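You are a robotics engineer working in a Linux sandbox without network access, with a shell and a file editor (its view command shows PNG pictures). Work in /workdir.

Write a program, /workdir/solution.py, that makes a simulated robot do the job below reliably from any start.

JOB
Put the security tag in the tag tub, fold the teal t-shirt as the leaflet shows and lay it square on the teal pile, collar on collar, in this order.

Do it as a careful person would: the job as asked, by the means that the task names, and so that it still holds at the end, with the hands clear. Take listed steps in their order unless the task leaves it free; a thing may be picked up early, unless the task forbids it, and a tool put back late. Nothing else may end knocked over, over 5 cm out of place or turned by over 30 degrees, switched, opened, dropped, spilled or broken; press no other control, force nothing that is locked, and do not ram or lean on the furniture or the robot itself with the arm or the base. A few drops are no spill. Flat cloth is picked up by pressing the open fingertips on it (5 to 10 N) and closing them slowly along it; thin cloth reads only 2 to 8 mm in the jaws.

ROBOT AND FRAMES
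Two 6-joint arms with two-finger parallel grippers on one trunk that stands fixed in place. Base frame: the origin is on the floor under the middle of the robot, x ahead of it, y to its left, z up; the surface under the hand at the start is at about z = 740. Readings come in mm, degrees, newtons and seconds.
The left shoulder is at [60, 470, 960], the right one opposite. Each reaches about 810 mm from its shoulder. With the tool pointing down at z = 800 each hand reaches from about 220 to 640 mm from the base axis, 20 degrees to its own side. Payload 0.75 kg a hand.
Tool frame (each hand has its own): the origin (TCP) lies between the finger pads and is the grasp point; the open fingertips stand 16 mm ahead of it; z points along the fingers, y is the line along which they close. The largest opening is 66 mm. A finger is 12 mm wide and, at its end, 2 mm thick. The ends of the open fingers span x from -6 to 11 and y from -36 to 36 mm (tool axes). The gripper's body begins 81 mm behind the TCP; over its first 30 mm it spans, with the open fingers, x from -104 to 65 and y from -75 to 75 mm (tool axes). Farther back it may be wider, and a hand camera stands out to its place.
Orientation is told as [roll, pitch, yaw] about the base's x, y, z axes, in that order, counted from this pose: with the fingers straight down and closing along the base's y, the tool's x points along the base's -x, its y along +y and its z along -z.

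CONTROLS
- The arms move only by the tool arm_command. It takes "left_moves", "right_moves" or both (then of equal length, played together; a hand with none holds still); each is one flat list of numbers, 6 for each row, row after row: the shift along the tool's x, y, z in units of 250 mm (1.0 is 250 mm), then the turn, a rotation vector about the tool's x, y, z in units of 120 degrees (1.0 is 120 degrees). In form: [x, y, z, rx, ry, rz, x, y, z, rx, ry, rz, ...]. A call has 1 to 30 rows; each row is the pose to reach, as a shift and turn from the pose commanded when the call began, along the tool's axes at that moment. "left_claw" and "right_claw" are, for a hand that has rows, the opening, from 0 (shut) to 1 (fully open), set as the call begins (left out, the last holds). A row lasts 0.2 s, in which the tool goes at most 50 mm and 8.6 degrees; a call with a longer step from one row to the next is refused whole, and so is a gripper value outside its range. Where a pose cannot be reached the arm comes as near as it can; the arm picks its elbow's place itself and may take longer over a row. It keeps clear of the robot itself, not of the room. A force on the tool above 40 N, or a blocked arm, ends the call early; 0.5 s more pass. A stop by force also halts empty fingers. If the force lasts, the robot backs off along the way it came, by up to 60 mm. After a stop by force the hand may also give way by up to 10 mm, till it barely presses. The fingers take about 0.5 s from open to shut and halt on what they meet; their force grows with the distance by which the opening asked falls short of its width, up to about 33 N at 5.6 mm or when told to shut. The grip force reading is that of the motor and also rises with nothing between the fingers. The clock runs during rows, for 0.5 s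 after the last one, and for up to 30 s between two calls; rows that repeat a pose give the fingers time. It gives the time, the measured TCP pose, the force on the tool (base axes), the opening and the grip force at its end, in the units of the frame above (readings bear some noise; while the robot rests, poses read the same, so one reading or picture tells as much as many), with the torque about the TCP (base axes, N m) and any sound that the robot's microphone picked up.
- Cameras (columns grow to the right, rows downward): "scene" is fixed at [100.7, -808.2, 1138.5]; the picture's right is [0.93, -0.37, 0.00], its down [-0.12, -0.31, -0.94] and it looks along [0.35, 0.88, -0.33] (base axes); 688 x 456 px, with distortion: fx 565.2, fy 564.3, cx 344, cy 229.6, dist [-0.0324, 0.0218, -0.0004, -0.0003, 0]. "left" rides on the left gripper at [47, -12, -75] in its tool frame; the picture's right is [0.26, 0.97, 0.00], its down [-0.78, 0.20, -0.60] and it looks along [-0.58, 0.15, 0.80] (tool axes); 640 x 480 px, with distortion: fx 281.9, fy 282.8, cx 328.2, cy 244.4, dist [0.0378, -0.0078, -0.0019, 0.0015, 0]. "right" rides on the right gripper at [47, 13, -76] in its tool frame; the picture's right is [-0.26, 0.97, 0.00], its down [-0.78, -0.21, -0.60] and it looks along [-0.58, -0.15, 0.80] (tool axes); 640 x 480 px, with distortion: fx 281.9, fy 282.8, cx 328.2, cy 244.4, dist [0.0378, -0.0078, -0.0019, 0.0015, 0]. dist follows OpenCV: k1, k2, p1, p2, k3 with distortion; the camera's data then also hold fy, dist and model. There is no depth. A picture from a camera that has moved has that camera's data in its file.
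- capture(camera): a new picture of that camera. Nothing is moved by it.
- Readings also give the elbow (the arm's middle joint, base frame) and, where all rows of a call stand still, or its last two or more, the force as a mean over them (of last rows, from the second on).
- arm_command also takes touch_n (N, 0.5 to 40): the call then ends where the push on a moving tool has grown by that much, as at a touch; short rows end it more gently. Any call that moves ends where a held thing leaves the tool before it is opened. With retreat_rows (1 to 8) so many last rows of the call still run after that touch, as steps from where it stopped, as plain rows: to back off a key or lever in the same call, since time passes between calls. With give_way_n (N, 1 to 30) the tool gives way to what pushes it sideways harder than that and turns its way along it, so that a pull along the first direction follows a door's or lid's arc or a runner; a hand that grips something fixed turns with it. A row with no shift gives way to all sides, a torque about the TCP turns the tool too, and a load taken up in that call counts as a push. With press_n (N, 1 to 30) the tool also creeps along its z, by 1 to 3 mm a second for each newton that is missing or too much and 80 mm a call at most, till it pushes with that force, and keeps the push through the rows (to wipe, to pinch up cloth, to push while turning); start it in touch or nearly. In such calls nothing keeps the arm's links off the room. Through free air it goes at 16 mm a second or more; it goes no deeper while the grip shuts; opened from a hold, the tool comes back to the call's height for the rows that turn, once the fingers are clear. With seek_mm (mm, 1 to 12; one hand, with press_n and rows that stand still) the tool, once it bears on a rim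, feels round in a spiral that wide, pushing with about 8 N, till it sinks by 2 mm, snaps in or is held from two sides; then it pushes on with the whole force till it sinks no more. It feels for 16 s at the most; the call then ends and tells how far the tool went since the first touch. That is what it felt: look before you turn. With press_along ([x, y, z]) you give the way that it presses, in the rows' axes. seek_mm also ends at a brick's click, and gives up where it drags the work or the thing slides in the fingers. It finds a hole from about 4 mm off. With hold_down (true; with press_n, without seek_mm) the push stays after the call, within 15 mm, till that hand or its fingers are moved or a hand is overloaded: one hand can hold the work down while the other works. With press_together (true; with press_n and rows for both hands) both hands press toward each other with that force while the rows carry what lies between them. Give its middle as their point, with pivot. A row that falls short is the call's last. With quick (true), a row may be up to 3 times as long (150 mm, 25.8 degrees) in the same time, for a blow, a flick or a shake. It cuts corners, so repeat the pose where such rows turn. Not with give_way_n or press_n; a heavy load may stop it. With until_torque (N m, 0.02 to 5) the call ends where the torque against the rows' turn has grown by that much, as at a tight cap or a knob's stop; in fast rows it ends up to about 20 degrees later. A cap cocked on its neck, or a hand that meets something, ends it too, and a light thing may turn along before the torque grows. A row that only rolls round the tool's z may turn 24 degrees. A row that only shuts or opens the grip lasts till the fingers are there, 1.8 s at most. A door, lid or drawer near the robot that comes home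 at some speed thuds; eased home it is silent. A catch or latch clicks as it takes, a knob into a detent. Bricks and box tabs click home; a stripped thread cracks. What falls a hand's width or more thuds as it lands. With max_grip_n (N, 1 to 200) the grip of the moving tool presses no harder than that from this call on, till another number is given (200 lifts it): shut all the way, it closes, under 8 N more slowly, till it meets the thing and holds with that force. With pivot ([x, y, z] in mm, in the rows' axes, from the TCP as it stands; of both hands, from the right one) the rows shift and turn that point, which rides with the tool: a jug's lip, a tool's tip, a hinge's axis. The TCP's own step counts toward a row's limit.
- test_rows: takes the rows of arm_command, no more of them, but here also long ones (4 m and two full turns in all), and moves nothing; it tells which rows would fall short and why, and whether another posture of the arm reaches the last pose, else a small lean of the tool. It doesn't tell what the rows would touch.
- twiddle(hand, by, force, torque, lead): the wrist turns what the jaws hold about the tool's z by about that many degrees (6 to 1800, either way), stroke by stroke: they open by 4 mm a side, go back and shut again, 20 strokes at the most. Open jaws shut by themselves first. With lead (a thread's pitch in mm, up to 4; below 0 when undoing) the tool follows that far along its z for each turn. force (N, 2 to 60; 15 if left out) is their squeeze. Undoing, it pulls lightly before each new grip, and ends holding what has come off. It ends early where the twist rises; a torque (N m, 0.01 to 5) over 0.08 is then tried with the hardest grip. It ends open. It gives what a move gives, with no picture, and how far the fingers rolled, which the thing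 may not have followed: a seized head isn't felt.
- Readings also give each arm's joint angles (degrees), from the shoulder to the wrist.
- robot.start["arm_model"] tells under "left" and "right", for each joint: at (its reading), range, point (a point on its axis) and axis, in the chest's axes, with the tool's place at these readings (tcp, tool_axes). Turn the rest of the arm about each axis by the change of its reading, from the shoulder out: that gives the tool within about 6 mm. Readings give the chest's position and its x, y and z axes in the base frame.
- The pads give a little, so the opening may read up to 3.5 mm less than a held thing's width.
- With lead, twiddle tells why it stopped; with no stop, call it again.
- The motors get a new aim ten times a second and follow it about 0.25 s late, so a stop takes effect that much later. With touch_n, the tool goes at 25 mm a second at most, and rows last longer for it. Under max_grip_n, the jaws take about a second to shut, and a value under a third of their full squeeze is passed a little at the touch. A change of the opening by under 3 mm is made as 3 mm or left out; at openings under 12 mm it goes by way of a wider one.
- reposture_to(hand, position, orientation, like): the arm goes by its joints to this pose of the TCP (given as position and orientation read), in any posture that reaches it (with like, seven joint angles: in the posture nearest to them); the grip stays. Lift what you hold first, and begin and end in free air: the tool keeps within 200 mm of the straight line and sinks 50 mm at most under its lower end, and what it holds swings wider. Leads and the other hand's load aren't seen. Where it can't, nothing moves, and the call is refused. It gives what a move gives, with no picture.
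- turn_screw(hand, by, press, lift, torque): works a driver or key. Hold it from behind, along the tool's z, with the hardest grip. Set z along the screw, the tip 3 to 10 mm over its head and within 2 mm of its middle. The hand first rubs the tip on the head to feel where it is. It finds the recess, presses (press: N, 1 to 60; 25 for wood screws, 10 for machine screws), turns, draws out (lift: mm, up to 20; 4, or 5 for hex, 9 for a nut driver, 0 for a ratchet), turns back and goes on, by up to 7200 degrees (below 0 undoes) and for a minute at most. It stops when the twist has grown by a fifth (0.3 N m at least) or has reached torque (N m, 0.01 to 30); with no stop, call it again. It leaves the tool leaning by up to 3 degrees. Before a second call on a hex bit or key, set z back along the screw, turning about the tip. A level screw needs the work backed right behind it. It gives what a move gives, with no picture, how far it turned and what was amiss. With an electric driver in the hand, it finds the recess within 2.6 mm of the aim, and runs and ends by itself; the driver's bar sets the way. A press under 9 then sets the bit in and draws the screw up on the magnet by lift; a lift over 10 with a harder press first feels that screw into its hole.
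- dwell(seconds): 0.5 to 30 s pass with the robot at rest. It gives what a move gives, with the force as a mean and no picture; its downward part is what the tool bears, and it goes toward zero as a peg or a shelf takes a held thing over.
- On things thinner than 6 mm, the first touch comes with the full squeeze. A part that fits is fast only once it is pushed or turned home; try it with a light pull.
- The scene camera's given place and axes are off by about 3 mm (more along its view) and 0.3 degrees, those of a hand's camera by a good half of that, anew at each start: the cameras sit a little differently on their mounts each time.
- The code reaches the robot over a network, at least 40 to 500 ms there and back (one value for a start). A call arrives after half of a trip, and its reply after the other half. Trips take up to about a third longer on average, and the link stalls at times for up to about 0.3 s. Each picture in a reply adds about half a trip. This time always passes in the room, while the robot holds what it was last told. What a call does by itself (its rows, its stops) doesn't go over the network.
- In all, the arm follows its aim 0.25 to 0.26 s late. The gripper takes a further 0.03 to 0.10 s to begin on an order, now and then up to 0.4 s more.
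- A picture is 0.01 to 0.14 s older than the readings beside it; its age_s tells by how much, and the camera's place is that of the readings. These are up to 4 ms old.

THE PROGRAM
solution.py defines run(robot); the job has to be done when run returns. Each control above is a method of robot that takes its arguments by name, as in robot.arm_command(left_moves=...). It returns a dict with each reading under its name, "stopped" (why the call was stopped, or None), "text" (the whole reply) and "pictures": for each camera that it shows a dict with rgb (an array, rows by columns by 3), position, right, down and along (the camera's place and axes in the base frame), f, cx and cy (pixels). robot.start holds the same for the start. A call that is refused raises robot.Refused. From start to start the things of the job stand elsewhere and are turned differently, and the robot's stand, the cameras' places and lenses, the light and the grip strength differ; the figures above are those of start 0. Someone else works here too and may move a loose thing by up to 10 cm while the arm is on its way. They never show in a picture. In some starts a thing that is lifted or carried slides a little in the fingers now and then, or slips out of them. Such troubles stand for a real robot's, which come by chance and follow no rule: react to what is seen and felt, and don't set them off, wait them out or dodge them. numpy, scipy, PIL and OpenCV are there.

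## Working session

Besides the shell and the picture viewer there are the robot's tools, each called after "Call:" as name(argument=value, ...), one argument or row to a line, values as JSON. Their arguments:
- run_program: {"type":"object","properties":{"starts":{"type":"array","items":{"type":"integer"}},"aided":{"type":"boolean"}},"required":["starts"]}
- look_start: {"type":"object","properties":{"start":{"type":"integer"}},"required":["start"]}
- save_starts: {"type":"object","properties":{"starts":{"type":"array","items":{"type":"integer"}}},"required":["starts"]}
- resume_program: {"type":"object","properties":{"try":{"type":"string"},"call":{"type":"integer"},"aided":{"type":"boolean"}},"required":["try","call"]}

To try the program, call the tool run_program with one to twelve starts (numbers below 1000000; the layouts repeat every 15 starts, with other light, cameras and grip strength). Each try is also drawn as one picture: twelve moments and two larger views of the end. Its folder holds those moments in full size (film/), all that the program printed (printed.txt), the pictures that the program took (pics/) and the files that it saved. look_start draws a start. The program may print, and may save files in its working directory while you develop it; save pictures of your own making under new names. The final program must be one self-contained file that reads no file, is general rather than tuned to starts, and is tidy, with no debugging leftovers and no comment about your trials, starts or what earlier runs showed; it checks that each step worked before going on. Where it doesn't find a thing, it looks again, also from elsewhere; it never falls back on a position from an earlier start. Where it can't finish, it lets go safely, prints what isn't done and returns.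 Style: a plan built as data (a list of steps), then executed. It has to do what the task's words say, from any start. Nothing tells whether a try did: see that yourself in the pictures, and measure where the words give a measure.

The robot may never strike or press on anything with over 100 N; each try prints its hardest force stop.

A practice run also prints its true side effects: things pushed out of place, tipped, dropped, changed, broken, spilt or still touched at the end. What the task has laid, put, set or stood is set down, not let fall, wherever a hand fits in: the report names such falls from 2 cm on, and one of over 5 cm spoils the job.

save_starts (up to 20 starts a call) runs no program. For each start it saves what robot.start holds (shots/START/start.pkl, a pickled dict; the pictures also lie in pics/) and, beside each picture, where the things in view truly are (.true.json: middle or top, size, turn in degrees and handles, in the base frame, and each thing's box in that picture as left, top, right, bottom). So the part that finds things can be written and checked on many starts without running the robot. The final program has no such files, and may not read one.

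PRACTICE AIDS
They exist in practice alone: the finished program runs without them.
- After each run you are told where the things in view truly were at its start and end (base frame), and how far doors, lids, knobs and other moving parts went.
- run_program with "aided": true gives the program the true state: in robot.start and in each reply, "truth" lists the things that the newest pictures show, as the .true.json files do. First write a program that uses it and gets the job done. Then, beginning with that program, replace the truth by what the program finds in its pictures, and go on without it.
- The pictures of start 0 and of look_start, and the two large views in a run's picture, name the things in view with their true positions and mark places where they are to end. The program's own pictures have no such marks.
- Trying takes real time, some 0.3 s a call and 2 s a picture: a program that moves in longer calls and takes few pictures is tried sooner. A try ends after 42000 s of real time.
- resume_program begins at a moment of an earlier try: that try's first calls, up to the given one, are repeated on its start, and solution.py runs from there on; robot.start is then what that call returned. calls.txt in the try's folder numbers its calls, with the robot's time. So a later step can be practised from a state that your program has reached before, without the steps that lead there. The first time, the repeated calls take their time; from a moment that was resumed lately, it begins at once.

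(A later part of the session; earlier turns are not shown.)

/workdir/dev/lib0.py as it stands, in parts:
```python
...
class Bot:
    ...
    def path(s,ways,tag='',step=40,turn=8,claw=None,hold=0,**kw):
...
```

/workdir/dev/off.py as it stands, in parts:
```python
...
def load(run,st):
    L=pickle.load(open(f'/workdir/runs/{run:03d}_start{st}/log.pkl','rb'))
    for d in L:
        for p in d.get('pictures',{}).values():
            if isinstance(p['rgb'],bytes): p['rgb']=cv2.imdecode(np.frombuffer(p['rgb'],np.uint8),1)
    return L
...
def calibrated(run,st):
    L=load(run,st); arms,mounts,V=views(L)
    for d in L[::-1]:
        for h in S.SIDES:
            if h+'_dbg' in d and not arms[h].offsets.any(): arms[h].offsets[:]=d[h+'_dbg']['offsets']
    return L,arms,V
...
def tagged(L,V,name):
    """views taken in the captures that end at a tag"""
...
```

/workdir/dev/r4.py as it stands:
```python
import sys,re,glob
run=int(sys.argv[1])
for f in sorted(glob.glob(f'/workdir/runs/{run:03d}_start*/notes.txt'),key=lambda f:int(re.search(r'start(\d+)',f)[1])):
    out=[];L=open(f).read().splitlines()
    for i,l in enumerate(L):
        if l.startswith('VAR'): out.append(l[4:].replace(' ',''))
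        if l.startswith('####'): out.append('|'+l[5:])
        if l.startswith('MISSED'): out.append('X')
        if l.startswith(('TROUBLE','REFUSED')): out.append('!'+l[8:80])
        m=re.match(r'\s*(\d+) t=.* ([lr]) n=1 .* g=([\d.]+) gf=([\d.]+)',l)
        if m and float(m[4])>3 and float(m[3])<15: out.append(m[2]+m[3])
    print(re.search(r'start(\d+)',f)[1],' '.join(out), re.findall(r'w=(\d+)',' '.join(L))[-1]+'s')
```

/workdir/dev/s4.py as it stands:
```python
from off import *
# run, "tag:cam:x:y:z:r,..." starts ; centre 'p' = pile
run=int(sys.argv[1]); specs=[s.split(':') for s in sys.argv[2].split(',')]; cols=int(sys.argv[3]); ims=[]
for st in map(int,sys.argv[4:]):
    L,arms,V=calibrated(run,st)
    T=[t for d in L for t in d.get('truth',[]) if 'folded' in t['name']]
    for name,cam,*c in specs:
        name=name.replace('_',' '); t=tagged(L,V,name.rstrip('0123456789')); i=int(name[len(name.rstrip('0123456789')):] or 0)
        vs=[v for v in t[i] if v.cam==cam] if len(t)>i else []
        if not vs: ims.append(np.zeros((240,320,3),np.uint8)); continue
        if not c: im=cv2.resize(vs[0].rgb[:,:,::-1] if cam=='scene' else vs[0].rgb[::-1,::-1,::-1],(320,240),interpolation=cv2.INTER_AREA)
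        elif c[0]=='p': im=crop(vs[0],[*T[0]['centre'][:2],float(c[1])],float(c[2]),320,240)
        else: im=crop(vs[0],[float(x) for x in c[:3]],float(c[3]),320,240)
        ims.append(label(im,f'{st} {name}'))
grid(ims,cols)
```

View /workdir/dev/m0.png

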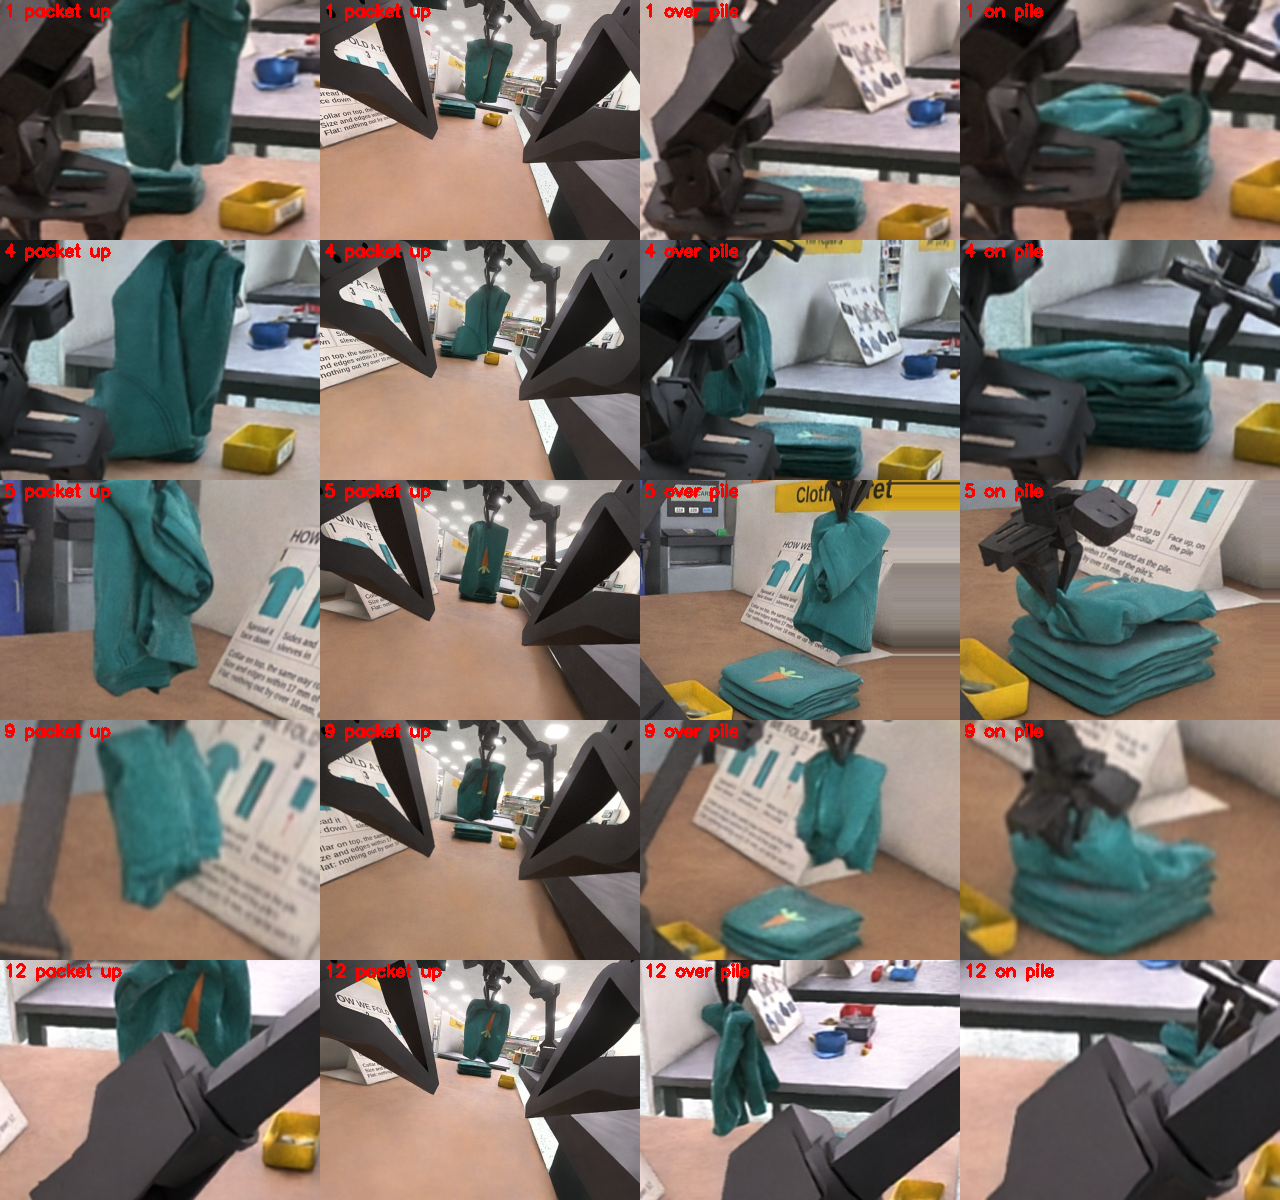

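```bash
cd /workdir && for s in 1 4 5 7 9 12; do echo == $s; grep -B1 -E "^#### ov" runs/011_start$s/notes.txt | grep SHIRT | sed 's/.*neck/neck/' | tr '\n' ';'; echo; grep -E "^   (half|strip|packet|hem)" runs/011_start$s/notes.txt; done; python3 - <<'E'
import pickle
L=pickle.load(open('/workdir/runs/011_start12/log.pkl','rb'))
for d in L[::-1]:
    if d.get('truth'):
        for t in d['truth']: print(t)
        break
print([t for t in L[0]['truth'] if 'shirt' in t['name']])
E
which gcc cc g++ clang tcc rustc go; python3 -c "import numba" ; python3 -c "import ctypes, mmap; print('ctypes ok')"; nproc; free -g | head -2
```

```text
== 1
neck [334.0, -133.0, 743.0] top 767.0 open 0.74;neck [344.0, -126.0, 742.0] top 783.0 open 0.5;neck [376.0, 24.0, 742.0] top 788.0 open 0.3;neck [423.0, -165.0, 742.0] top 786.0 open 0.3;neck [679.0, -363.0, 868.0] top 1074.0 open 0.11;neck [636.0, -371.0, 804.0] top 858.0 open 0.26;
   half [331.9 -37.6 -92.2] 122 near [93.5 82.2 60.7] tip [-12.9 245.3] corner [-326.1  158.2]
   strip [361.6  84.4 -96.4] 423.74891048820007 [164.3 191.6] -211.46060061720164 223.3184823208767
   hem sides [75.9 75. ]
   packet [373.2 139.2 -91.4] 226.79370886587105 [186.7 191.7]
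   packet [387.8 -56.1 -74. ] 242.92485203899406 [186.8 192. ]
== 4
neck [335.0, -140.0, 742.0] top 766.0 open 0.72;neck [341.0, -135.0, 742.0] top 773.0 open 0.5;neck [352.0, 20.0, 742.0] top 800.0 open 0.3;neck [424.0, -169.0, 742.0] top 799.0 open 0.31;neck [652.0, -324.0, 836.0] top 1069.0 open 0.13;neck [673.0, -326.0, 790.0] top 852.0 open 0.29;
   half [328.1 -49.6 -94.7] 82 near [81.3 78.6 68.8] tip [-21.7 244.4] corner [-322.9  142.5]
   strip [357.6  70.9 -95.5] 419.5233967391165 [163.6 188.5] -209.47655220738383 224.87596375348627
   hem sides [71.6 80.1]
   packet [361.3 132.8 -96.8] 232.3415939927577 [194.6 191.3]
   packet [387.8 -62.2 -74. ] 246.16189791087197 [193.4 191.4]
== 5
neck [329.0, -143.0, 742.0] top 764.0 open 0.74;neck [342.0, -137.0, 742.0] top 770.0 open 0.49;neck [339.0, 11.0, 742.0] top 811.0 open 0.3;neck [421.0, -186.0, 742.0] top 798.0 open 0.29;neck [548.0, -365.0, 824.0] top 1088.0 open 0.09;neck [562.0, -361.0, 787.0] top 851.0 open 0.28;
   half [318.4 -47.7 -93.6] 130 near [82.9 88.6 77.2] tip [-14.5 248.7] corner [-326.1  160.8]
   strip [343.   73.  -92.3] 423.4465022956489 [152.7 182.2] -213.03216563757482 223.29382380516313
   hem sides [71.6 68.3]
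   packet [337.2 131.6 -92.3] 242.19339153326925 [169.7 183.8]
   packet [385.2 -68.2 -75.5] 255.6780070316452 [170.5 185.7]
== 7
neck [320.0, -141.0, 742.0] top 763.0 open 0.76;neck [330.0, -136.0, 742.0] top 791.0 open 0.5;neck [352.0, 26.0, 742.0] top 783.0 open 0.29;neck [416.0, -175.0, 742.0] top 782.0 open 0.3;neck [640.0, -325.0, 837.0] top 1072.0 open 0.1;
   half [313.6 -45.3 -94.9] 135 near [84.1 88.5 87. ] tip [-15.8 251.4] corner [-328.9  163.4]
   strip [340.   74.3 -94.1] 423.4960909158775 [169.7 188.5] -212.30526242932115 223.69894454065783
   hem sides [81.2 78. ]
   packet [352.4 141.3 -91.9] 233.29452498768154 [180.2 185.7]
   packet [382.8 -63.1 -75.3] 245.1788455981079 [181.  187.7]
== 9
neck [306.0, -130.0, 746.0] top 775.0 open 0.71;neck [319.0, -124.0, 744.0] top 783.0 open 0.49;neck [344.0, 36.0, 745.0] top 809.0 open 0.28;neck [411.0, -168.0, 743.0] top 808.0 open 0.27;neck [590.0, -312.0, 856.0] top 1074.0 open 0.11;neck [552.0, -335.0, 808.0] top 854.0 open 0.28;
   half [308.9 -44.2 -96.4] 100 near [74.2 68.8 65.2] tip [-19.4 249.8] corner [-328.9  161.7]
   strip [352.   79.1 -95.9] 416.63865561142165 [167.1 180.6] -208.46404652169005 226.01815385773241
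   hem sides [80.2 81.2]
   packet [364.2 141.8 -94.1] 219.7131064705884 [177.1 180.8]
   packet [388.9 -63.8 -72.3] 236.2016739799455 [179.1 181.7]
== 12
neck [311.0, -135.0, 744.0] top 774.0 open 0.69;neck [324.0, -131.0, 742.0] top 792.0 open 0.47;neck [328.0, 34.0, 742.0] top 787.0 open 0.27;neck [414.0, -169.0, 742.0] top 787.0 open 0.27;neck [577.0, -449.0, 848.0] top 1060.0 open 0.1;neck [557.0, -457.0, 804.0] top 848.0 open 0.27;
   half [311.1 -46.7 -93.2] 114 near [74.8 56.5 47.1] tip [-16.8 251.1] corner [-329.8  166. ]
   strip [353.1  74.4 -95.6] 419.9087034934521 [148.5 178.1] -208.69535041299608 223.10097161625652
   hem sides [69.3 72.9]
   packet [ 352.5  140.  -101.1] 220.93598458725938 [173.  184.8]
   packet [386.9 -63.8 -73.8] 229.43935966000208 [174.5 185.9]
{'name': 'security tag', 'centre': [260.0, -346.0, 755.0], 'size': [60.0, 25.0, 23.0], 'yaw': 36.0, 'tilt': 0, 'foot_top_z': [744.0, 767.0]}
{'name': 'tag tub', 'top': [263.0, -344.0, 744.0], 'size': [124.0, 74.0], 'yaw': -94.0}
{'name': 'teal t-shirt', 'centre': [443.0, -491.0, 821.0], 'corners': [[579.0, -544.0, 807.0], [543.0, -383.0, 817.0], [339.0, -441.0, 811.0], [379.0, -595.0, 825.0]], 'top_z': 848.0, 'own_corners': [[511.0, -464.0, 815.0], [511.0, -524.0, 809.0], [457.0, -448.0, 822.0], [487.0, -535.0, 834.0]], 'lies_open': 0.27, 'neck': [557.0, -457.0, 804.0]}
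{'name': 'tag tub', 'centre': [263.0, -344.0, 760.0], 'size': [130.0, 80.0, 40.0], 'yaw': -94.0, 'tilt': 0, 'foot_top_z': [740.0, 780.0]}
{'name': 'folded teal t-shirt', 'centre': [482.0, -482.0, 792.0], 'size': [189.0, 229.0, 21.0], 'yaw': -73.0, 'tilt': 0, 'foot_top_z': [782.0, 802.0]}
{'name': 'folded teal t-shirt', 'centre': [486.0, -475.0, 771.0], 'size': [189.0, 229.0, 21.0], 'yaw': -72.0, 'tilt': 0, 'foot_top_z': [758.0, 783.0]}
{'name': 'folded teal t-shirt', 'centre': [483.0, -481.0, 750.0], 'size': [189.0, 229.0, 21.0], 'yaw': -75.0, 'tilt': 0, 'foot_top_z': [738.0, 762.0]}
{'name': 'folding leaflet', 'centre': [805.0, -153.0, 873.0], 'size': [420.0, 193.0, 265.0], 'yaw': -90.0, 'tilt': 0, 'foot_top_z': [740.0, 1005.0]}
[{'name': 'teal t-shirt', 'centre': [431.0, 1.0, 744.0], 'corners': [[621.0, -42.0, 742.0], [458.0, 248.0, 742.0], [204.0, 121.0, 751.0], [542.0, -263.0, 743.0]], 'top_z': 758.0, 'own_corners': [[221.0, 162.0, 745.0], [522.0, 23.0, 747.0], [551.0, -254.0, 743.0], [469.0, 242.0, 741.0]], 'lies_open': 0.75, 'neck': [596.0, 8.0, 742.0]}, {'name': 'folded teal t-shirt', 'centre': [482.0, -482.0, 792.0], 'size': [189.0, 229.0, 21.0], 'yaw': -73.0, 'tilt': 0, 'foot_top_z': [782.0, 802.0]}, {'name': 'folded teal t-shirt', 'centre': [486.0, -475.0, 771.0], 'size': [189.0, 229.0, 21.0], 'yaw': -72.0, 'tilt': 0, 'foot_top_z': [758.0, 783.0]}]
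ctypes ok
2
               total        used        free      shared  buff/cache   available
Mem:               3           0           3           0           0           3which: no gcc in (/usr/local/sbin:/usr/local/bin:/usr/sbin:/usr/bin:/sbin:/bin)
which: no cc in (/usr/local/sbin:/usr/local/bin:/usr/sbin:/usr/bin:/sbin:/bin)
which: no g++ in (/usr/local/sbin:/usr/local/bin:/usr/sbin:/usr/bin:/sbin:/bin)
which: no clang in (/usr/local/sbin:/usr/local/bin:/usr/sbin:/usr/bin:/sbin:/bin)
which: no tcc in (/usr/local/sbin:/usr/local/bin:/usr/sbin:/usr/bin:/sbin:/bin)
which: no rustc in (/usr/local/sbin:/usr/local/bin:/usr/sbin:/usr/bin:/sbin:/bin)
which: no go in (/usr/local/sbin:/usr/local/bin:/usr/sbin:/usr/bin:/sbin:/bin)
Traceback (most recent call last):
  File "<string>", line 1, in <module>
    import numba
ModuleNotFoundError: No module named 'numba'
```

```bash
cd /workdir && python3 dev/s4.py 011 ov_strip:right:335:-20:750:120,far_down:scene:335:-20:770:130 6 0 1 2 3 4 5 6 7 8 9 12 13 && cp dev/z.png dev/m0.png; for r in 010 011; do for s in 0 1 2 3 4 5 6 7 8 9 12 13; do echo -n "$r/$s: "; grep -B1 -E "^#### ov" runs/${r}_start$s/notes.txt | grep SHIRT | sed 's/.*top \([0-9]*\).*/\1/' | tr '\n' ' '; echo; done; done; head -3 dev/e9.py
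```

```text
010/0: 769 770 800 789 1044 864 
010/1: 766 778 790 790 1049 855 
010/2: 774 772 803 796 1058 855 
010/3: 772 773 796 789 1085 859 
010/4: 775 787 791 790 1031 854 
010/5: 772 773 802 791 1064 856 
010/6: 770 772 808 802 1059 863 
010/7: 774 775 789 787 1055 
010/8: 769 771 790 788 1057 872 
010/9: 771 771 809 798 1065 852 
010/12: 770 774 819 806 1054 866 
010/13: 779 781 795 789 1113 852 
011/0: 767 778 814 807 1079 863 
011/1: 767 783 788 786 1074 858 
011/2: 766 768 806 800 1102 863 
011/3: 770 777 798 789 1084 855 
011/4: 766 773 800 799 1069 852 
011/5: 764 770 811 798 1088 851 
011/6: 766 771 788 787 1077 
011/7: 763 791 783 782 1072 
011/8: 765 768 790 790 1151 854 
011/9: 775 783 809 808 1074 854 
011/12: 774 792 787 787 1060 848 
011/13: 768 774 808 790 1098 
# tension, corner (inward, opening), corner turn, shoulder (v, opening), hem width, hem grip (opening, tilt), packet grip (opening, tilt)
VARS={0:(0,(-100,36,4),-175,(90,40),160,(40,0),(66,0)),1:(8,(-100,36,4),-175,(90,40),160,(56,0),(50,15)),2:(-10,(-100,40,4),-175,(90,40),175,(40,0),(50,0)),
      3:(0,(-112,36,10),-130,(90,32),160,(48,12),(66,15)),4:(8,(-100,32,4),-140,(90,48),175,(56,0),(66,0)),5:(0,(-100,36,0),-215,(100,40),160,(40,0),(50,0)),
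```

View /workdir/dev/m0.png

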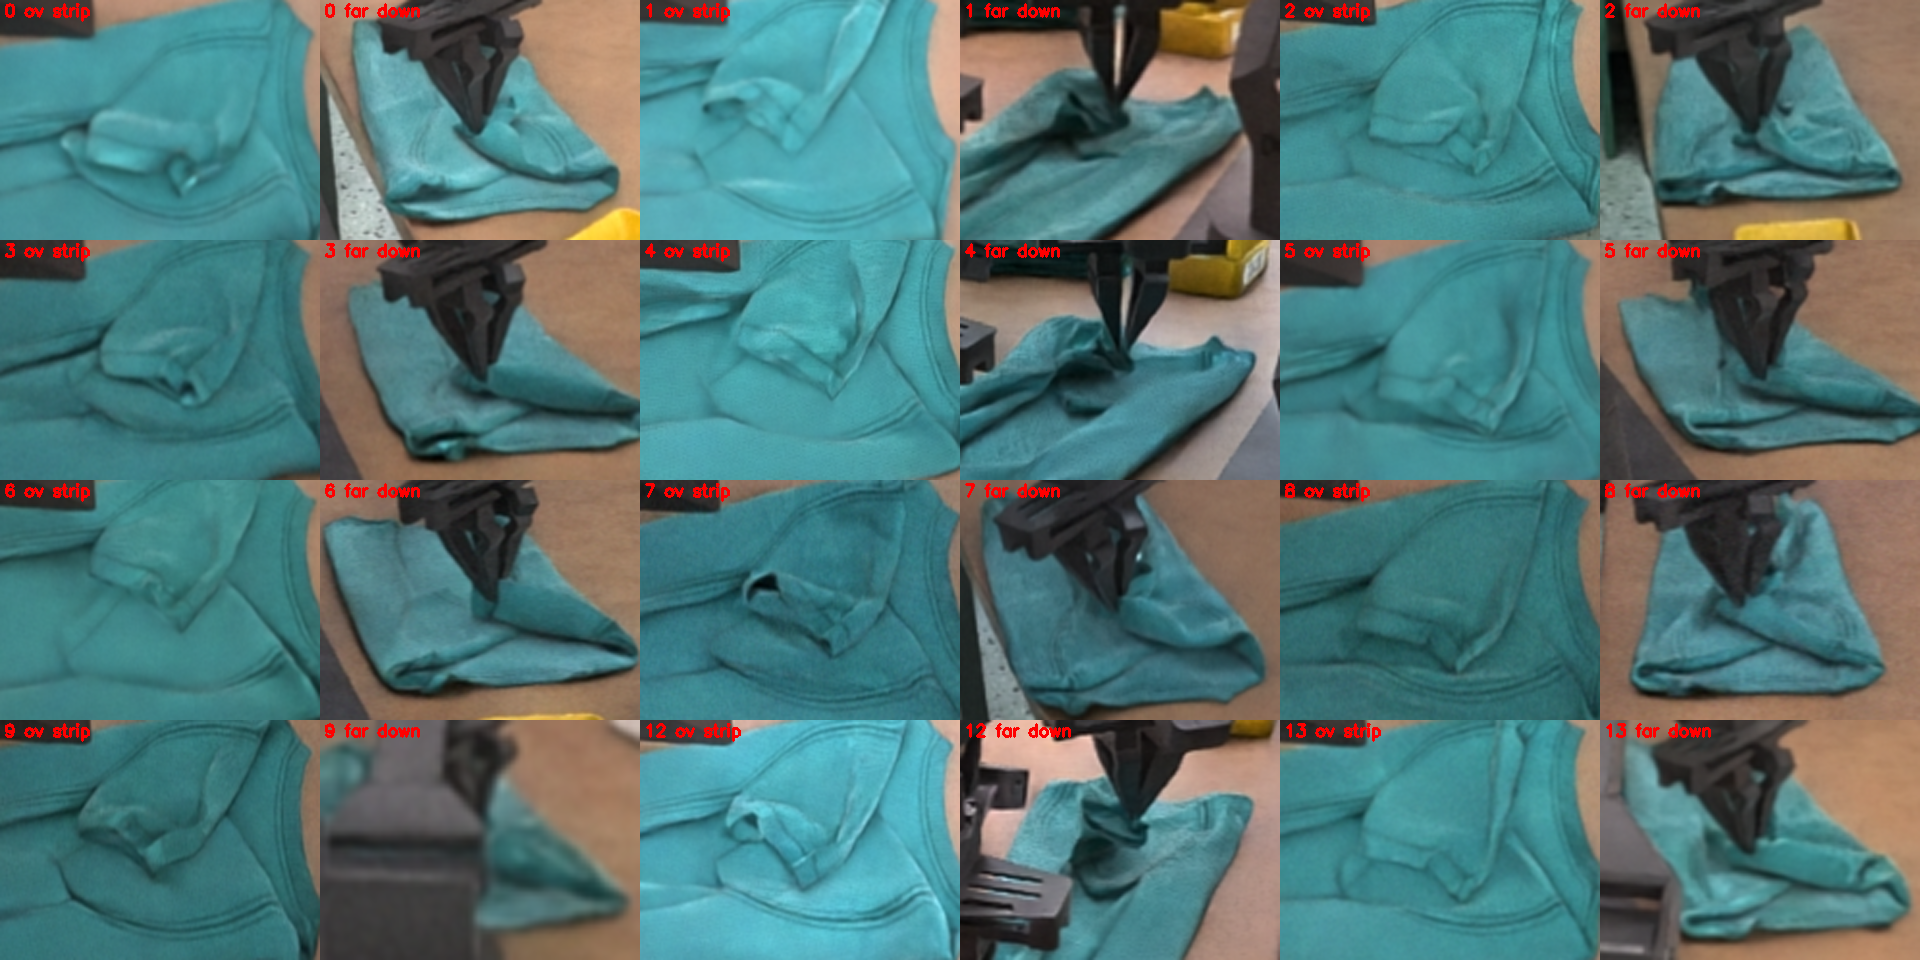

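```bash
cd /workdir && python3 dev/s4.py 011 hang:scene:630:60:960:330,half_laid:scene:480:60:800:330,ov_half:left:420:220:745:190,near_down:scene:300:-120:760:110 4 0 2 4 6 8 && cp dev/z.png dev/m0.png
```

```text
(no output)
```

View /workdir/dev/m0.png

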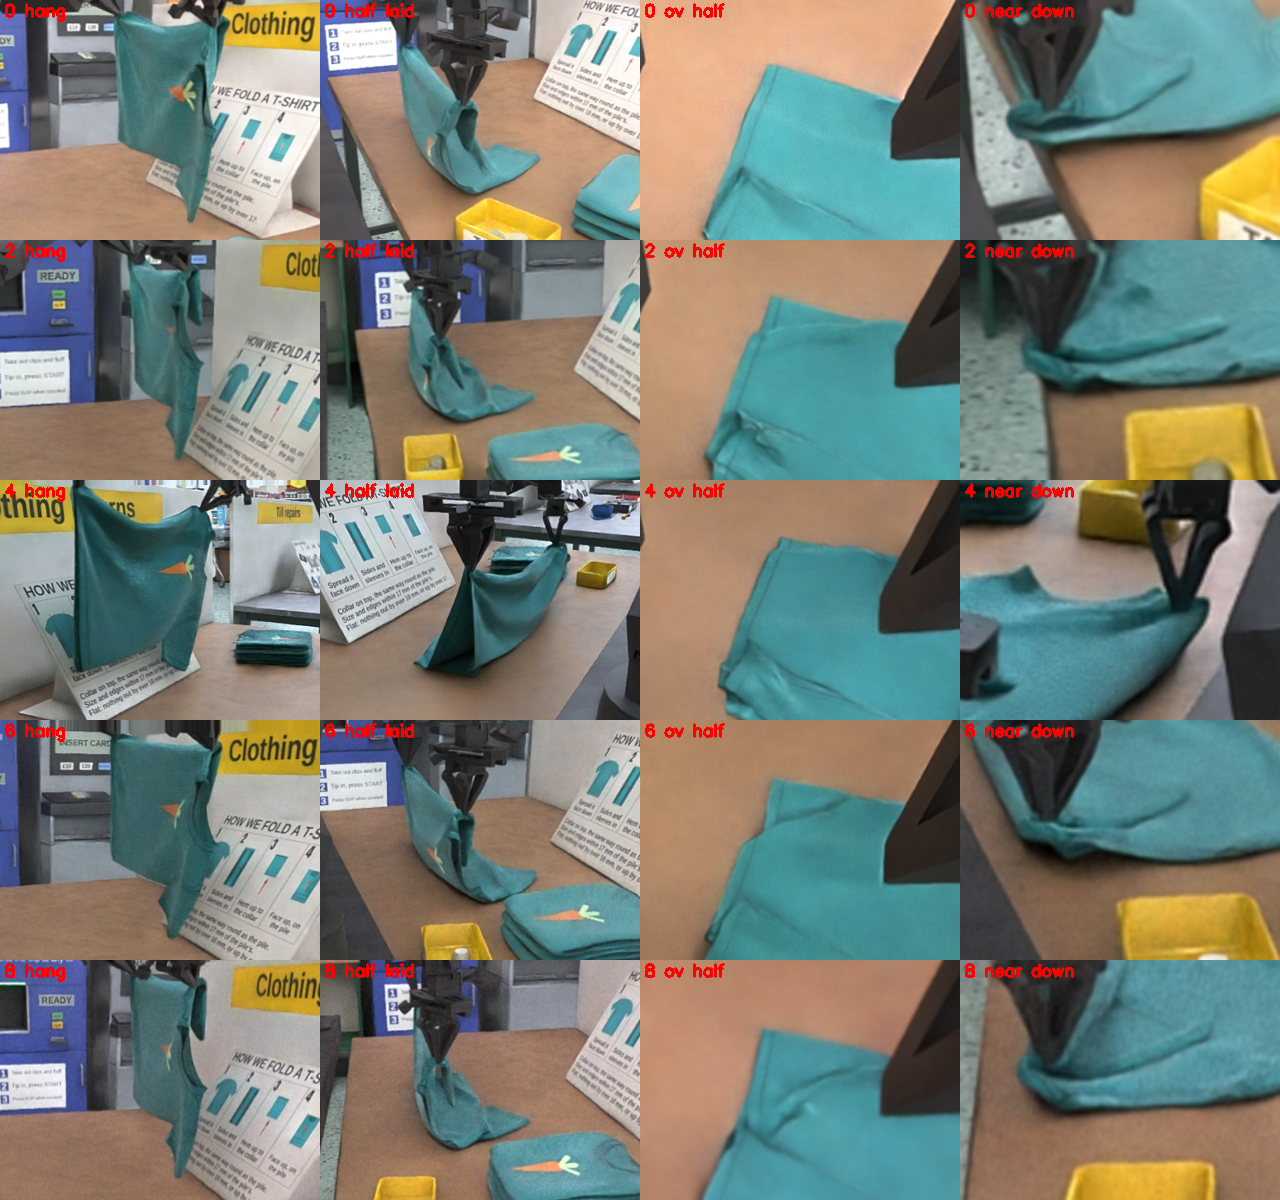

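```bash
cd /workdir && cat dev/off.py | head -60; cat dev/fake.py; python3 - <<'E'
import sys; sys.path.insert(0,'/workdir/dev')
from off import *
ims=[]
for st,name in ((12,'pulled'),(12,'far down'),(1,'far up'),(4,'far down'),(6,'far down'),(9,'far up')):
    L,arms,V=calibrated(11,st)
    v=[v for v in tagged(L,V,name)[0] if v.cam=='scene'][0]
    ims.append(v.rgb[:,:,::-1])
cv2.imwrite('dev/z.png',np.vstack([np.hstack(ims[i:i+2]) for i in (0,2,4)]))
E
```

```text
import sys,pickle,glob,numpy as np,cv2,time,json
sys.path.insert(0,'/workdir'); import solution as S
np.set_printoptions(precision=1,suppress=True,linewidth=200)
def load(run,st):
    L=pickle.load(open(f'/workdir/runs/{run:03d}_start{st}/log.pkl','rb'))
    for d in L:
        for p in d.get('pictures',{}).values():
            if isinstance(p['rgb'],bytes): p['rgb']=cv2.imdecode(np.frombuffer(p['rgb'],np.uint8),1)
    return L
def views(L,arms=None,mounts=None):
    arms=arms or {h:S.Arm(h,L[0]) for h in S.SIDES}; mounts=mounts or {c:np.zeros(6) for c in ('left','right','scene')}; V=[]
    for d in L:
        if 'left_position' in d: last=d
        for c,p in d.get('pictures',{}).items():
            v=S.View(p,mounts[c],arms.get(c),last); v.cam=c; v.rgb=p['rgb']; v.n=d.get('n',0); v.pic=p; V.append(v)
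    return arms,mounts,V
def truth(st): return json.load(open(f'/workdir/shots/{st%15}/pics/000_scene.true.json'))['things']
def rigid(A,B):
    a,b=A-A.mean(0),B-B.mean(0); th=np.arctan2((a[:,0]*b[:,1]-a[:,1]*b[:,0]).sum(),(a*b).sum())
    R=np.array([[np.cos(th),-np.sin(th)],[np.sin(th),np.cos(th)]]); return np.r_[B.mean(0)-R@A.mean(0),np.degrees(th)]
def shirt_pose(T):
    t=[t for t in T if 'own_corners' in t][0]
    return rigid(np.array([[26,26],[10,-251],[9,251],[96,1.]]),np.array(t['own_corners'][1:]+[t['neck']])[:,:2])
def draw(v,shapes,cols=('teal',),limit=8):
    im=v.rgb[:,:,::-1].copy(); pos,ax=v.frame()
    def px(P): return cv2.projectPoints(np.asarray(P,float).reshape(-1,3),np.zeros(3),np.zeros(3),v.matrix,v.distortion)[0][:,0]
    for c in cols:
        r,_=v.edges(c)
        if len(r):
            for q in px(np.c_[r,np.ones(len(r))]): cv2.circle(im,tuple(int(x) for x in q),1,(255,0,0),-1)
    for s in shapes:
        seen=(s.points()-pos)@ax; ok=(seen[:,2]>15)&(np.abs(seen[:,:2]).max(1)<1.6*seen[:,2])
        if ok.sum()<3: continue
        q=px(seen[ok]).astype(np.int32)
        cv2.polylines(im,[cv2.convexHull(q) if s.solid else q],True,(0,0,255),1)
    return im if v.cam=='scene' else im[::-1,::-1]
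def sheet(ims,cols=4,W=400,f='/workdir/dev/z.png'):
    ims=[cv2.resize(np.ascontiguousarray(i),(W,W*3//4),interpolation=cv2.INTER_AREA) for i in ims]
    while len(ims)%cols: ims.append(ims[0]*0)
    cv2.imwrite(f,np.vstack([np.hstack(ims[i:i+cols]) for i in range(0,len(ims),cols)]))
def calibrated(run,st):
    L=load(run,st); arms,mounts,V=views(L)
    for d in L[::-1]:
        for h in S.SIDES:
            if h+'_dbg' in d and not arms[h].offsets.any(): arms[h].offsets[:]=d[h+'_dbg']['offsets']
    return L,arms,V
def ortho(v,z=745,x0=150,x1=700,y0=-280,y1=380,s=.75):
    X,Y=np.meshgrid(np.arange(x1,x0,-1/s),np.arange(y1,y0,-1/s),indexing='ij')
    v.masks['rgb']=v.rgb[:,:,::-1].copy(); return v.sample('rgb',np.dstack([X,Y,np.full_like(X,z)])).astype(np.uint8)
def mosaic(vs,z=745,**k):
    ims=np.array([ortho(v,z,**k) for v in vs]); out=ims[0].copy()
    for im in ims[1:]:
        dark=(out.max(2)<75)&(im.max(2)>out.max(2)); out[dark]=im[dark]
    return out
def grid(ims,cols,f='/workdir/dev/z.png'):
    ims=list(ims)
    while len(ims)%cols: ims.append(ims[0]*0)
    cv2.imwrite(f,np.vstack([np.hstack(ims[i:i+cols]) for i in range(0,len(ims),cols)]))
def label(im,t): im=np.ascontiguousarray(im); cv2.putText(im,str(t),(4,16),0,0.55,(0,0,255),2); return im
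def tagged(L,V,name):
"""kinematic stand-in for dry runs"""
import sys,pickle,numpy as np,importlib.util,os,time
spec=importlib.util.spec_from_file_location('sol','/workdir/solution.py'); S=importlib.util.module_from_spec(spec); spec.loader.exec_module(S)
sys.path.insert(0,'/workdir/dev'); import off
from scipy.spatial.transform import Rotation as Rot
class Fake:
    class Refused(Exception): pass
    def __init__(s,st):
        s.n=st; s.start=pickle.load(open(f'/workdir/shots/{st}/start.pkl','rb')); s.start['truth']=off.truth(st); s.pics=s.start['pictures']
        s.st={k:v for k,v in s.start.items() if k not in('pictures',)}; s.st.update(stopped=None,text=''); s.arms={h:S.Arm(h,s.start) for h in S.SIDES}; s.bad=set()
    def say(s,*a):
        key=a[:2]+(len(S.LOG),)
        if key not in s.bad: s.bad.add(key); print('  call',len(S.LOG),*a)
    def arm_command(s,**kw):
        for h,a in s.arms.items():
            if h+'_moves' not in kw: continue
            rows=np.array(kw[h+'_moves']).reshape(-1,6); p0,R0=a.command; lp,lR=p0,R0
            for r in rows:
                p=p0+R0@r[:3]*250; R=R0@S.rotation(r[3:]*120)
                d,t=np.linalg.norm(p-lp),np.linalg.norm(S.rotation_vector(R@lR.T))
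                if d>50 or t>8.6: s.say('STEP',h,d,t,p)
                q=a.joints(p,R)
                if q[1]>81 or q[4]>125 or q[4]<12 or abs(q[3])>95 or q[2]<16 or abs(q[5])>172: s.say('JOINT',h,q.round(),p.round())
                for c in ([x,y,z] for x in(-104,65) for y in(-75,75) for z in(-81,-111)):
                    w=p+R@c
                    if w[2]<745 or (w[0]<150 and w[2]<840): s.say('BODY',h,w.round(),p.round())
                lp,lR=p,R
            a.command=(p,R); p,R=a.pose(a.joints(p,R)-S.JOINT_FRICTION*s.H().arms[h].play)
            s.st[h+'_position']=list(p); s.st[h+'_orientation']=list(Rot.from_matrix(R@S.DOWN).as_euler('xyz',degrees=True))
            if h+'_claw' in kw: s.st[h+'_grip_width']=max(3.5,kw[h+'_claw']*66)
        s.st['time']+=len(rows)*.2+.8
        return dict(s.st)
    def H(s): return S.LOG[0]['spy'].hands
    def capture(s,camera):
        return dict(text='',pictures={},truth=[dict(name='x',neck=[508,-136,742],own_corners=[[340,294,742]])]) if 0 else dict(text="",pictures={},truth=s.start["truth"])
if __name__=='__main__':
    init=S.Spy.__init__
    def i2(s,r): init(s,r); S.LOG[0]['spy']=s
    S.Spy.__init__=i2; S.Spy.save=lambda s:None; S.fit=lambda *a,**k:None
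    os.makedirs('/tmp/fk',exist_ok=True); os.chdir('/tmp/fk')
    PILES={2:(570,-330,0),}
    def survey(cell):
        T=cell.robot.start['truth']; f=[t for t in T if 'folded' in t['name']]; tub=[t for t in T if t['name']=='tag tub' and 'centre' in t][0]['centre']
        cell.shirt=S.Shape('teal',S.RUMPLED,off.shirt_pose(T),False); cell.pile=S.Shape('teal',S.PILE,[*(f[0]['centre'][:2] if f else (570,-330)),float(os.environ.get('TURN',0))])
        cell.tub=S.Shape('yellow',S.TUB,[*tub[:2],0]); cell.hands.go(S.SURVEY[1])
    def poly(P,pose):
        P=S.placed(np.array(P,float)[:,:2],pose); return np.vstack([np.linspace(a,b,int(np.linalg.norm(b-a)/2)+2) for a,b in zip(P,np.roll(P,-1,0))])
    def view_shirt(cell,name,x,ys,z=0):
        cell.look_from({'left': S.way((x, ys[0]), 1090, 0), 'right': S.way((x, ys[1]), 1090, 0)})
        return poly(*{'half':(S.outline(S.FOLDED_SIDE,S.OPEN_SIDE),[344,-51,-90]),'strip':(S.outline(S.FOLDED_SIDE,S.FOLDED_SIDE),[344,-51,-90]),
         'packet':(S.outline(S.PACKET_SIDE,S.PACKET_SIDE),[344,99,-90]),'turned':(S.outline(S.PACKET_SIDE,S.PACKET_SIDE),[375,-65,-75])}[name])
    S.view_shirt=view_shirt; S.silhouette=lambda c,v,z: poly(S.outline(S.FOLDED_SIDE,S.OPEN_SIDE),[332,-51,-90])
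    S.survey=survey; S.move_tag=lambda c:None
    for st in sys.argv[1:]:
        open('notes.txt','w'); S.LOG.clear(); t=time.time(); S.run(Fake(int(st))); n=open('notes.txt').read().splitlines(); print(st,'cpu',round(time.time()-t,1),[l for l in n if 'TROUBLE' in l],[l for l in n if ' t=' in l][-1][:14])
```

View /workdir/dev/z.png

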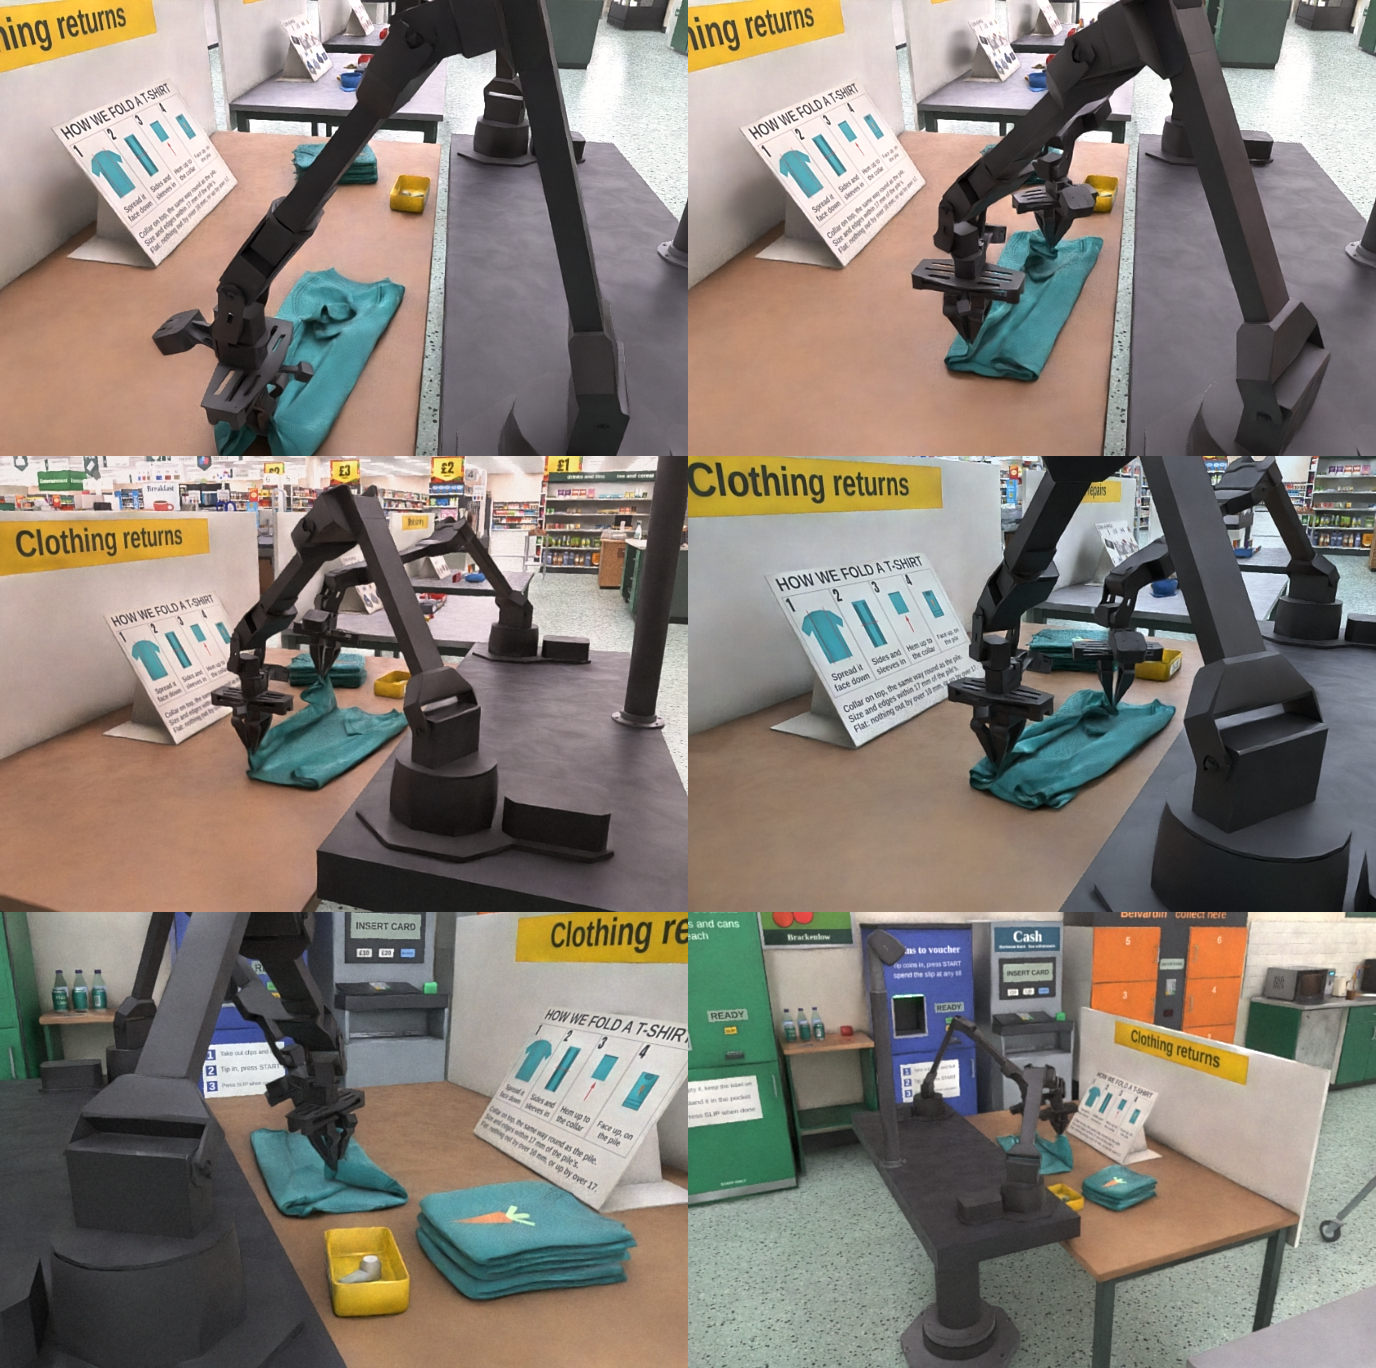

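```bash
cd /workdir && python3 dev/r4.py 010 | sed 's/|ov drag//; s/|hang |half laid |laid |near down |ov half//; s/|far up |far down |ov strip//; s/|pulled.*|ov turned//' | cut -c1-150; sed -n 1,6p dev/e9.py; grep -n "tilt" dev/e9.py | head; for s in 12 1 4; do echo == $s; tac runs/011_start$s/notes.txt | awk '/packet up/{f=1} f' | head -12 | tac | cut -c1-170; done
```

```text
0 0(0,(-100,36,4),-175,(90,40),160,(40,0),(66,0))  |before l2.3 r3.3 |hang |laid |near down |ov half |before l2.5 r4.1 |far up |ov strip |before l3.2 
1 1(8,(-100,36,4),-175,(90,40),160,(56,0),(50,15))  |before l3.6 r3.6 |hang |laid |near down |ov half |before l3.2 r4.0 |far up |ov strip |before l7.2
2 2(-10,(-100,40,4),-175,(90,40),175,(40,0),(50,0))  |before l3.0 r3.0 |hang |laid |near down |ov half |before l2.6 r3.5 |far up |ov strip |before l3.
3 3(0,(-112,36,10),-130,(90,32),160,(48,12),(66,15))  |before l3.4 r2.0 |hang |laid |near down |ov half |before l3.1 r4.1 |far up |ov strip |before l3
4 4(8,(-100,32,4),-140,(90,48),175,(56,0),(66,0))  |before l2.4 r2.6 |hang |laid |near down |ov half |before l3.1 r3.6 |far up |ov strip |before l4.8 
5 5(0,(-100,36,0),-215,(100,40),160,(40,0),(50,0))  |before l3.2 r3.4 |hang |laid |near down |ov half |before l2.9 r2.9 |far up |ov strip |before l3.8
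6 6(-10,(-100,36,4),-215,(100,32),160,(56,0),(66,15))  |before l3.2 r2.2 |hang |laid |near down |ov half |before l2.5 r3.4 |far up |ov strip |before l
7 7(0,(-100,32,0),-175,(80,40),185,(48,0),(50,15))  |before l2.3 r3.4 |hang |laid |near down |ov half |before l2.6 r3.9 |far up |ov strip |before l3.9
8 8(16,(-100,36,4),-175,(90,40),160,(48,12),(66,0))  |before l3.2 r3.1 |hang |laid |near down |ov half |before l2.9 r2.9 |far up |ov strip |before l3.
9 9(0,(-112,40,10),-165,(90,48),150,(48,0),(50,0))  |before l2.8 r3.1 |hang |laid |near down |ov half |before l3.1 r3.5 |far up |ov strip |before l4.5
12 12(8,(-100,36,4),-175,(100,40),150,(40,0),(66,15))  |before l2.7 r3.4 |hang |laid |near down |ov half |before l3.1 r2.7 |far up |ov strip |before l
13 13(-10,(-112,32,10),-165,(90,40),175,(48,12),(50,15))  |before l2.6 r3.0 |hang |laid |near down |ov half |before l2.6 r2.9 |far up |ov strip |befor
# tension, corner (inward, opening), corner turn, shoulder (v, opening), hem width, hem grip (opening, tilt), packet grip (opening, tilt)
VARS={0:(0,(-100,36,4),-175,(90,40),160,(40,0),(66,0)),1:(8,(-100,36,4),-175,(90,40),160,(56,0),(50,15)),2:(-10,(-100,40,4),-175,(90,40),175,(40,0),(50,0)),
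      3:(0,(-112,36,10),-130,(90,32),160,(48,12),(66,15)),4:(8,(-100,32,4),-140,(90,48),175,(56,0),(66,0)),5:(0,(-100,36,0),-215,(100,40),160,(40,0),(50,0)),
      6:(-10,(-100,36,4),-215,(100,32),160,(56,0),(66,15)),7:(0,(-100,32,0),-175,(80,40),185,(48,0),(50,15)),8:(16,(-100,36,4),-175,(90,40),160,(48,12),(66,0)),
      9:(0,(-112,40,10),-165,(90,48),150,(48,0),(50,0)),12:(8,(-100,36,4),-175,(100,40),150,(40,0),(66,15)),13:(-10,(-112,32,10),-165,(90,40),175,(48,12),(50,15))}
def straddle(arm, edge, inward, opening, z, near_yaw, outside=7):
1:# tension, corner (inward, opening), corner turn, shoulder (v, opening), hem width, hem grip (opening, tilt), packet grip (opening, tilt)
== 12
108 t=172.8 w=1001 r n=10 at=[369.4  23.3 777.4  16.    1.1   0.7] miss=[-7.  -1.5 -9.4] F=[1.  1.3 3. ] g=56.1 gf=0.1 
109 t=174.3 w=1013 r n=4 at=[362.5  22.6 746.3  16.5   0.4  -0. ] miss=[-0.4 -0.9 -8.3] F=[ -9.1 -15.2  14.3] g=56.4 gf=0.7 
   short {'right': np.float64(1.6770526317665144)}
110 capture {'camera': 'right'}
#### before
111 t=176.9 w=1050 r n=1 at=[363.3  25.7 746.5  16.5   0.7   0.8] miss=[-1.1 -3.8 -8.4] F=[ 6.3 10.2 10.4] g=5.8 gf=19.8 
112 t=178.2 w=1071 r n=3 at=[358.9  22.  761.7  16.8  -0.4  -0.8] miss=[ 3.1 -0.5  6.3] F=[-0.7 -1.7 -5. ] g=5.8 gf=19.1 
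113 t=182.1 w=1119 r n=16 at=[ 406.2 -138.6 1059.3   16.6   -0.3   -0. ] miss=[ 3.3 -2.9  0.7] F=[-12.5 -10.9  -7.7] g=5.8 gf=19.0 
114 capture {'camera': 'scene'}
    SHIRT [[404.0, -179.0, 910.0], [456.0, -155.0, 914.0], [374.0, -173.0, 970.0], [444.0, -118.0, 964.0]] neck [409.0, -166.0, 876.0] top 1090.0 open 0.09
115 capture {'camera': 'left'}
#### packet up
== 1
108 t=197.2 w=1028 r n=10 at=[369.6  26.7 772.7  15.9   0.8  -0.3] miss=[-6.   1.9 -4.8] F=[ -7.  -13.3   2.4] g=65.9 gf=0.1 
109 t=199.0 w=1042 r n=4 at=[365.2  32.7 745.1  16.3   0.7   0.8] miss=[-1.5 -3.8 -7.3] F=[-4.6 -7.8  7.9] g=65.9 gf=0.1 
   short {'right': np.float64(2.851067693206005)}
110 capture {'camera': 'right'}
#### before
111 t=205.6 w=1141 r n=1 at=[365.7  33.5 744.6  16.4   0.7   1. ] miss=[-2.  -4.5 -6.7] F=[ -8.2 -14.9   8.1] g=7.9 gf=10.6 
112 t=207.1 w=1164 r n=3 at=[362.9  29.3 761.2  16.4  -0.1  -0.2] miss=[ 0.5 -0.6  6.8] F=[-0.2 -2.  -5.8] g=7.2 gf=9.5 
113 t=211.4 w=1211 r n=16 at=[ 408.  -129.6 1063.2   16.3    0.1    0.8] miss=[ 2.4 -4.8 -3.1] F=[-13.7 -12.9  -9.8] g=7.2 gf=9.1 
114 capture {'camera': 'scene'}
    SHIRT [[393.0, -144.0, 1002.0], [440.0, -169.0, 919.0], [393.0, -164.0, 945.0], [450.0, -132.0, 942.0]] neck [437.0, -150.0, 882.0] top 1092.0 open 0.11
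115 capture {'camera': 'left'}
#### packet up
== 4
109 t=152.4 w=867 r n=4 at=[362.7  33.3 743.7  16.3   0.5   0.5] miss=[-1.1 -3.2 -5.9] F=[ -4.6 -10.7   7.7] g=55.9 gf=0.2 
   short {'right': np.float64(4.281883974182165)}
110 t=153.2 w=877 r n=1 at=[363.5  34.7 742.9  16.3   0.6   0.6] miss=[-1.8 -4.6 -5.1] F=[ -7.5 -15.   10.6] g=56.2 gf=0.9 
111 capture {'camera': 'right'}
#### before
112 t=155.4 w=907 r n=1 at=[364.   37.1 742.3  16.4   0.9   1.2] miss=[-2.2 -6.9 -4.5] F=[ -8.1 -13.9   7.2] g=4.6 gf=21.1 
113 t=156.6 w=922 r n=3 at=[361.2  33.5 758.   16.4  -0.   -0.1] miss=[ 0.2 -3.6 10. ] F=[ 1.9  1.5 -5.7] g=4.3 gf=20.5 
114 t=160.4 w=967 r n=16 at=[ 406.5 -127.8 1058.7   16.4    0.1    0.9] miss=[ 1.8 -5.4  1.4] F=[-11.5 -11.4  -7.7] g=4.3 gf=21.2 
115 capture {'camera': 'scene'}
    SHIRT [[362.0, -183.0, 886.0], [445.0, -201.0, 909.0], [486.0, -67.0, 812.0], [433.0, -116.0, 912.0]] neck [401.0, -161.0, 852.0] top 1079.0 open 0.14
116 capture {'camera': 'left'}
#### packet up
```

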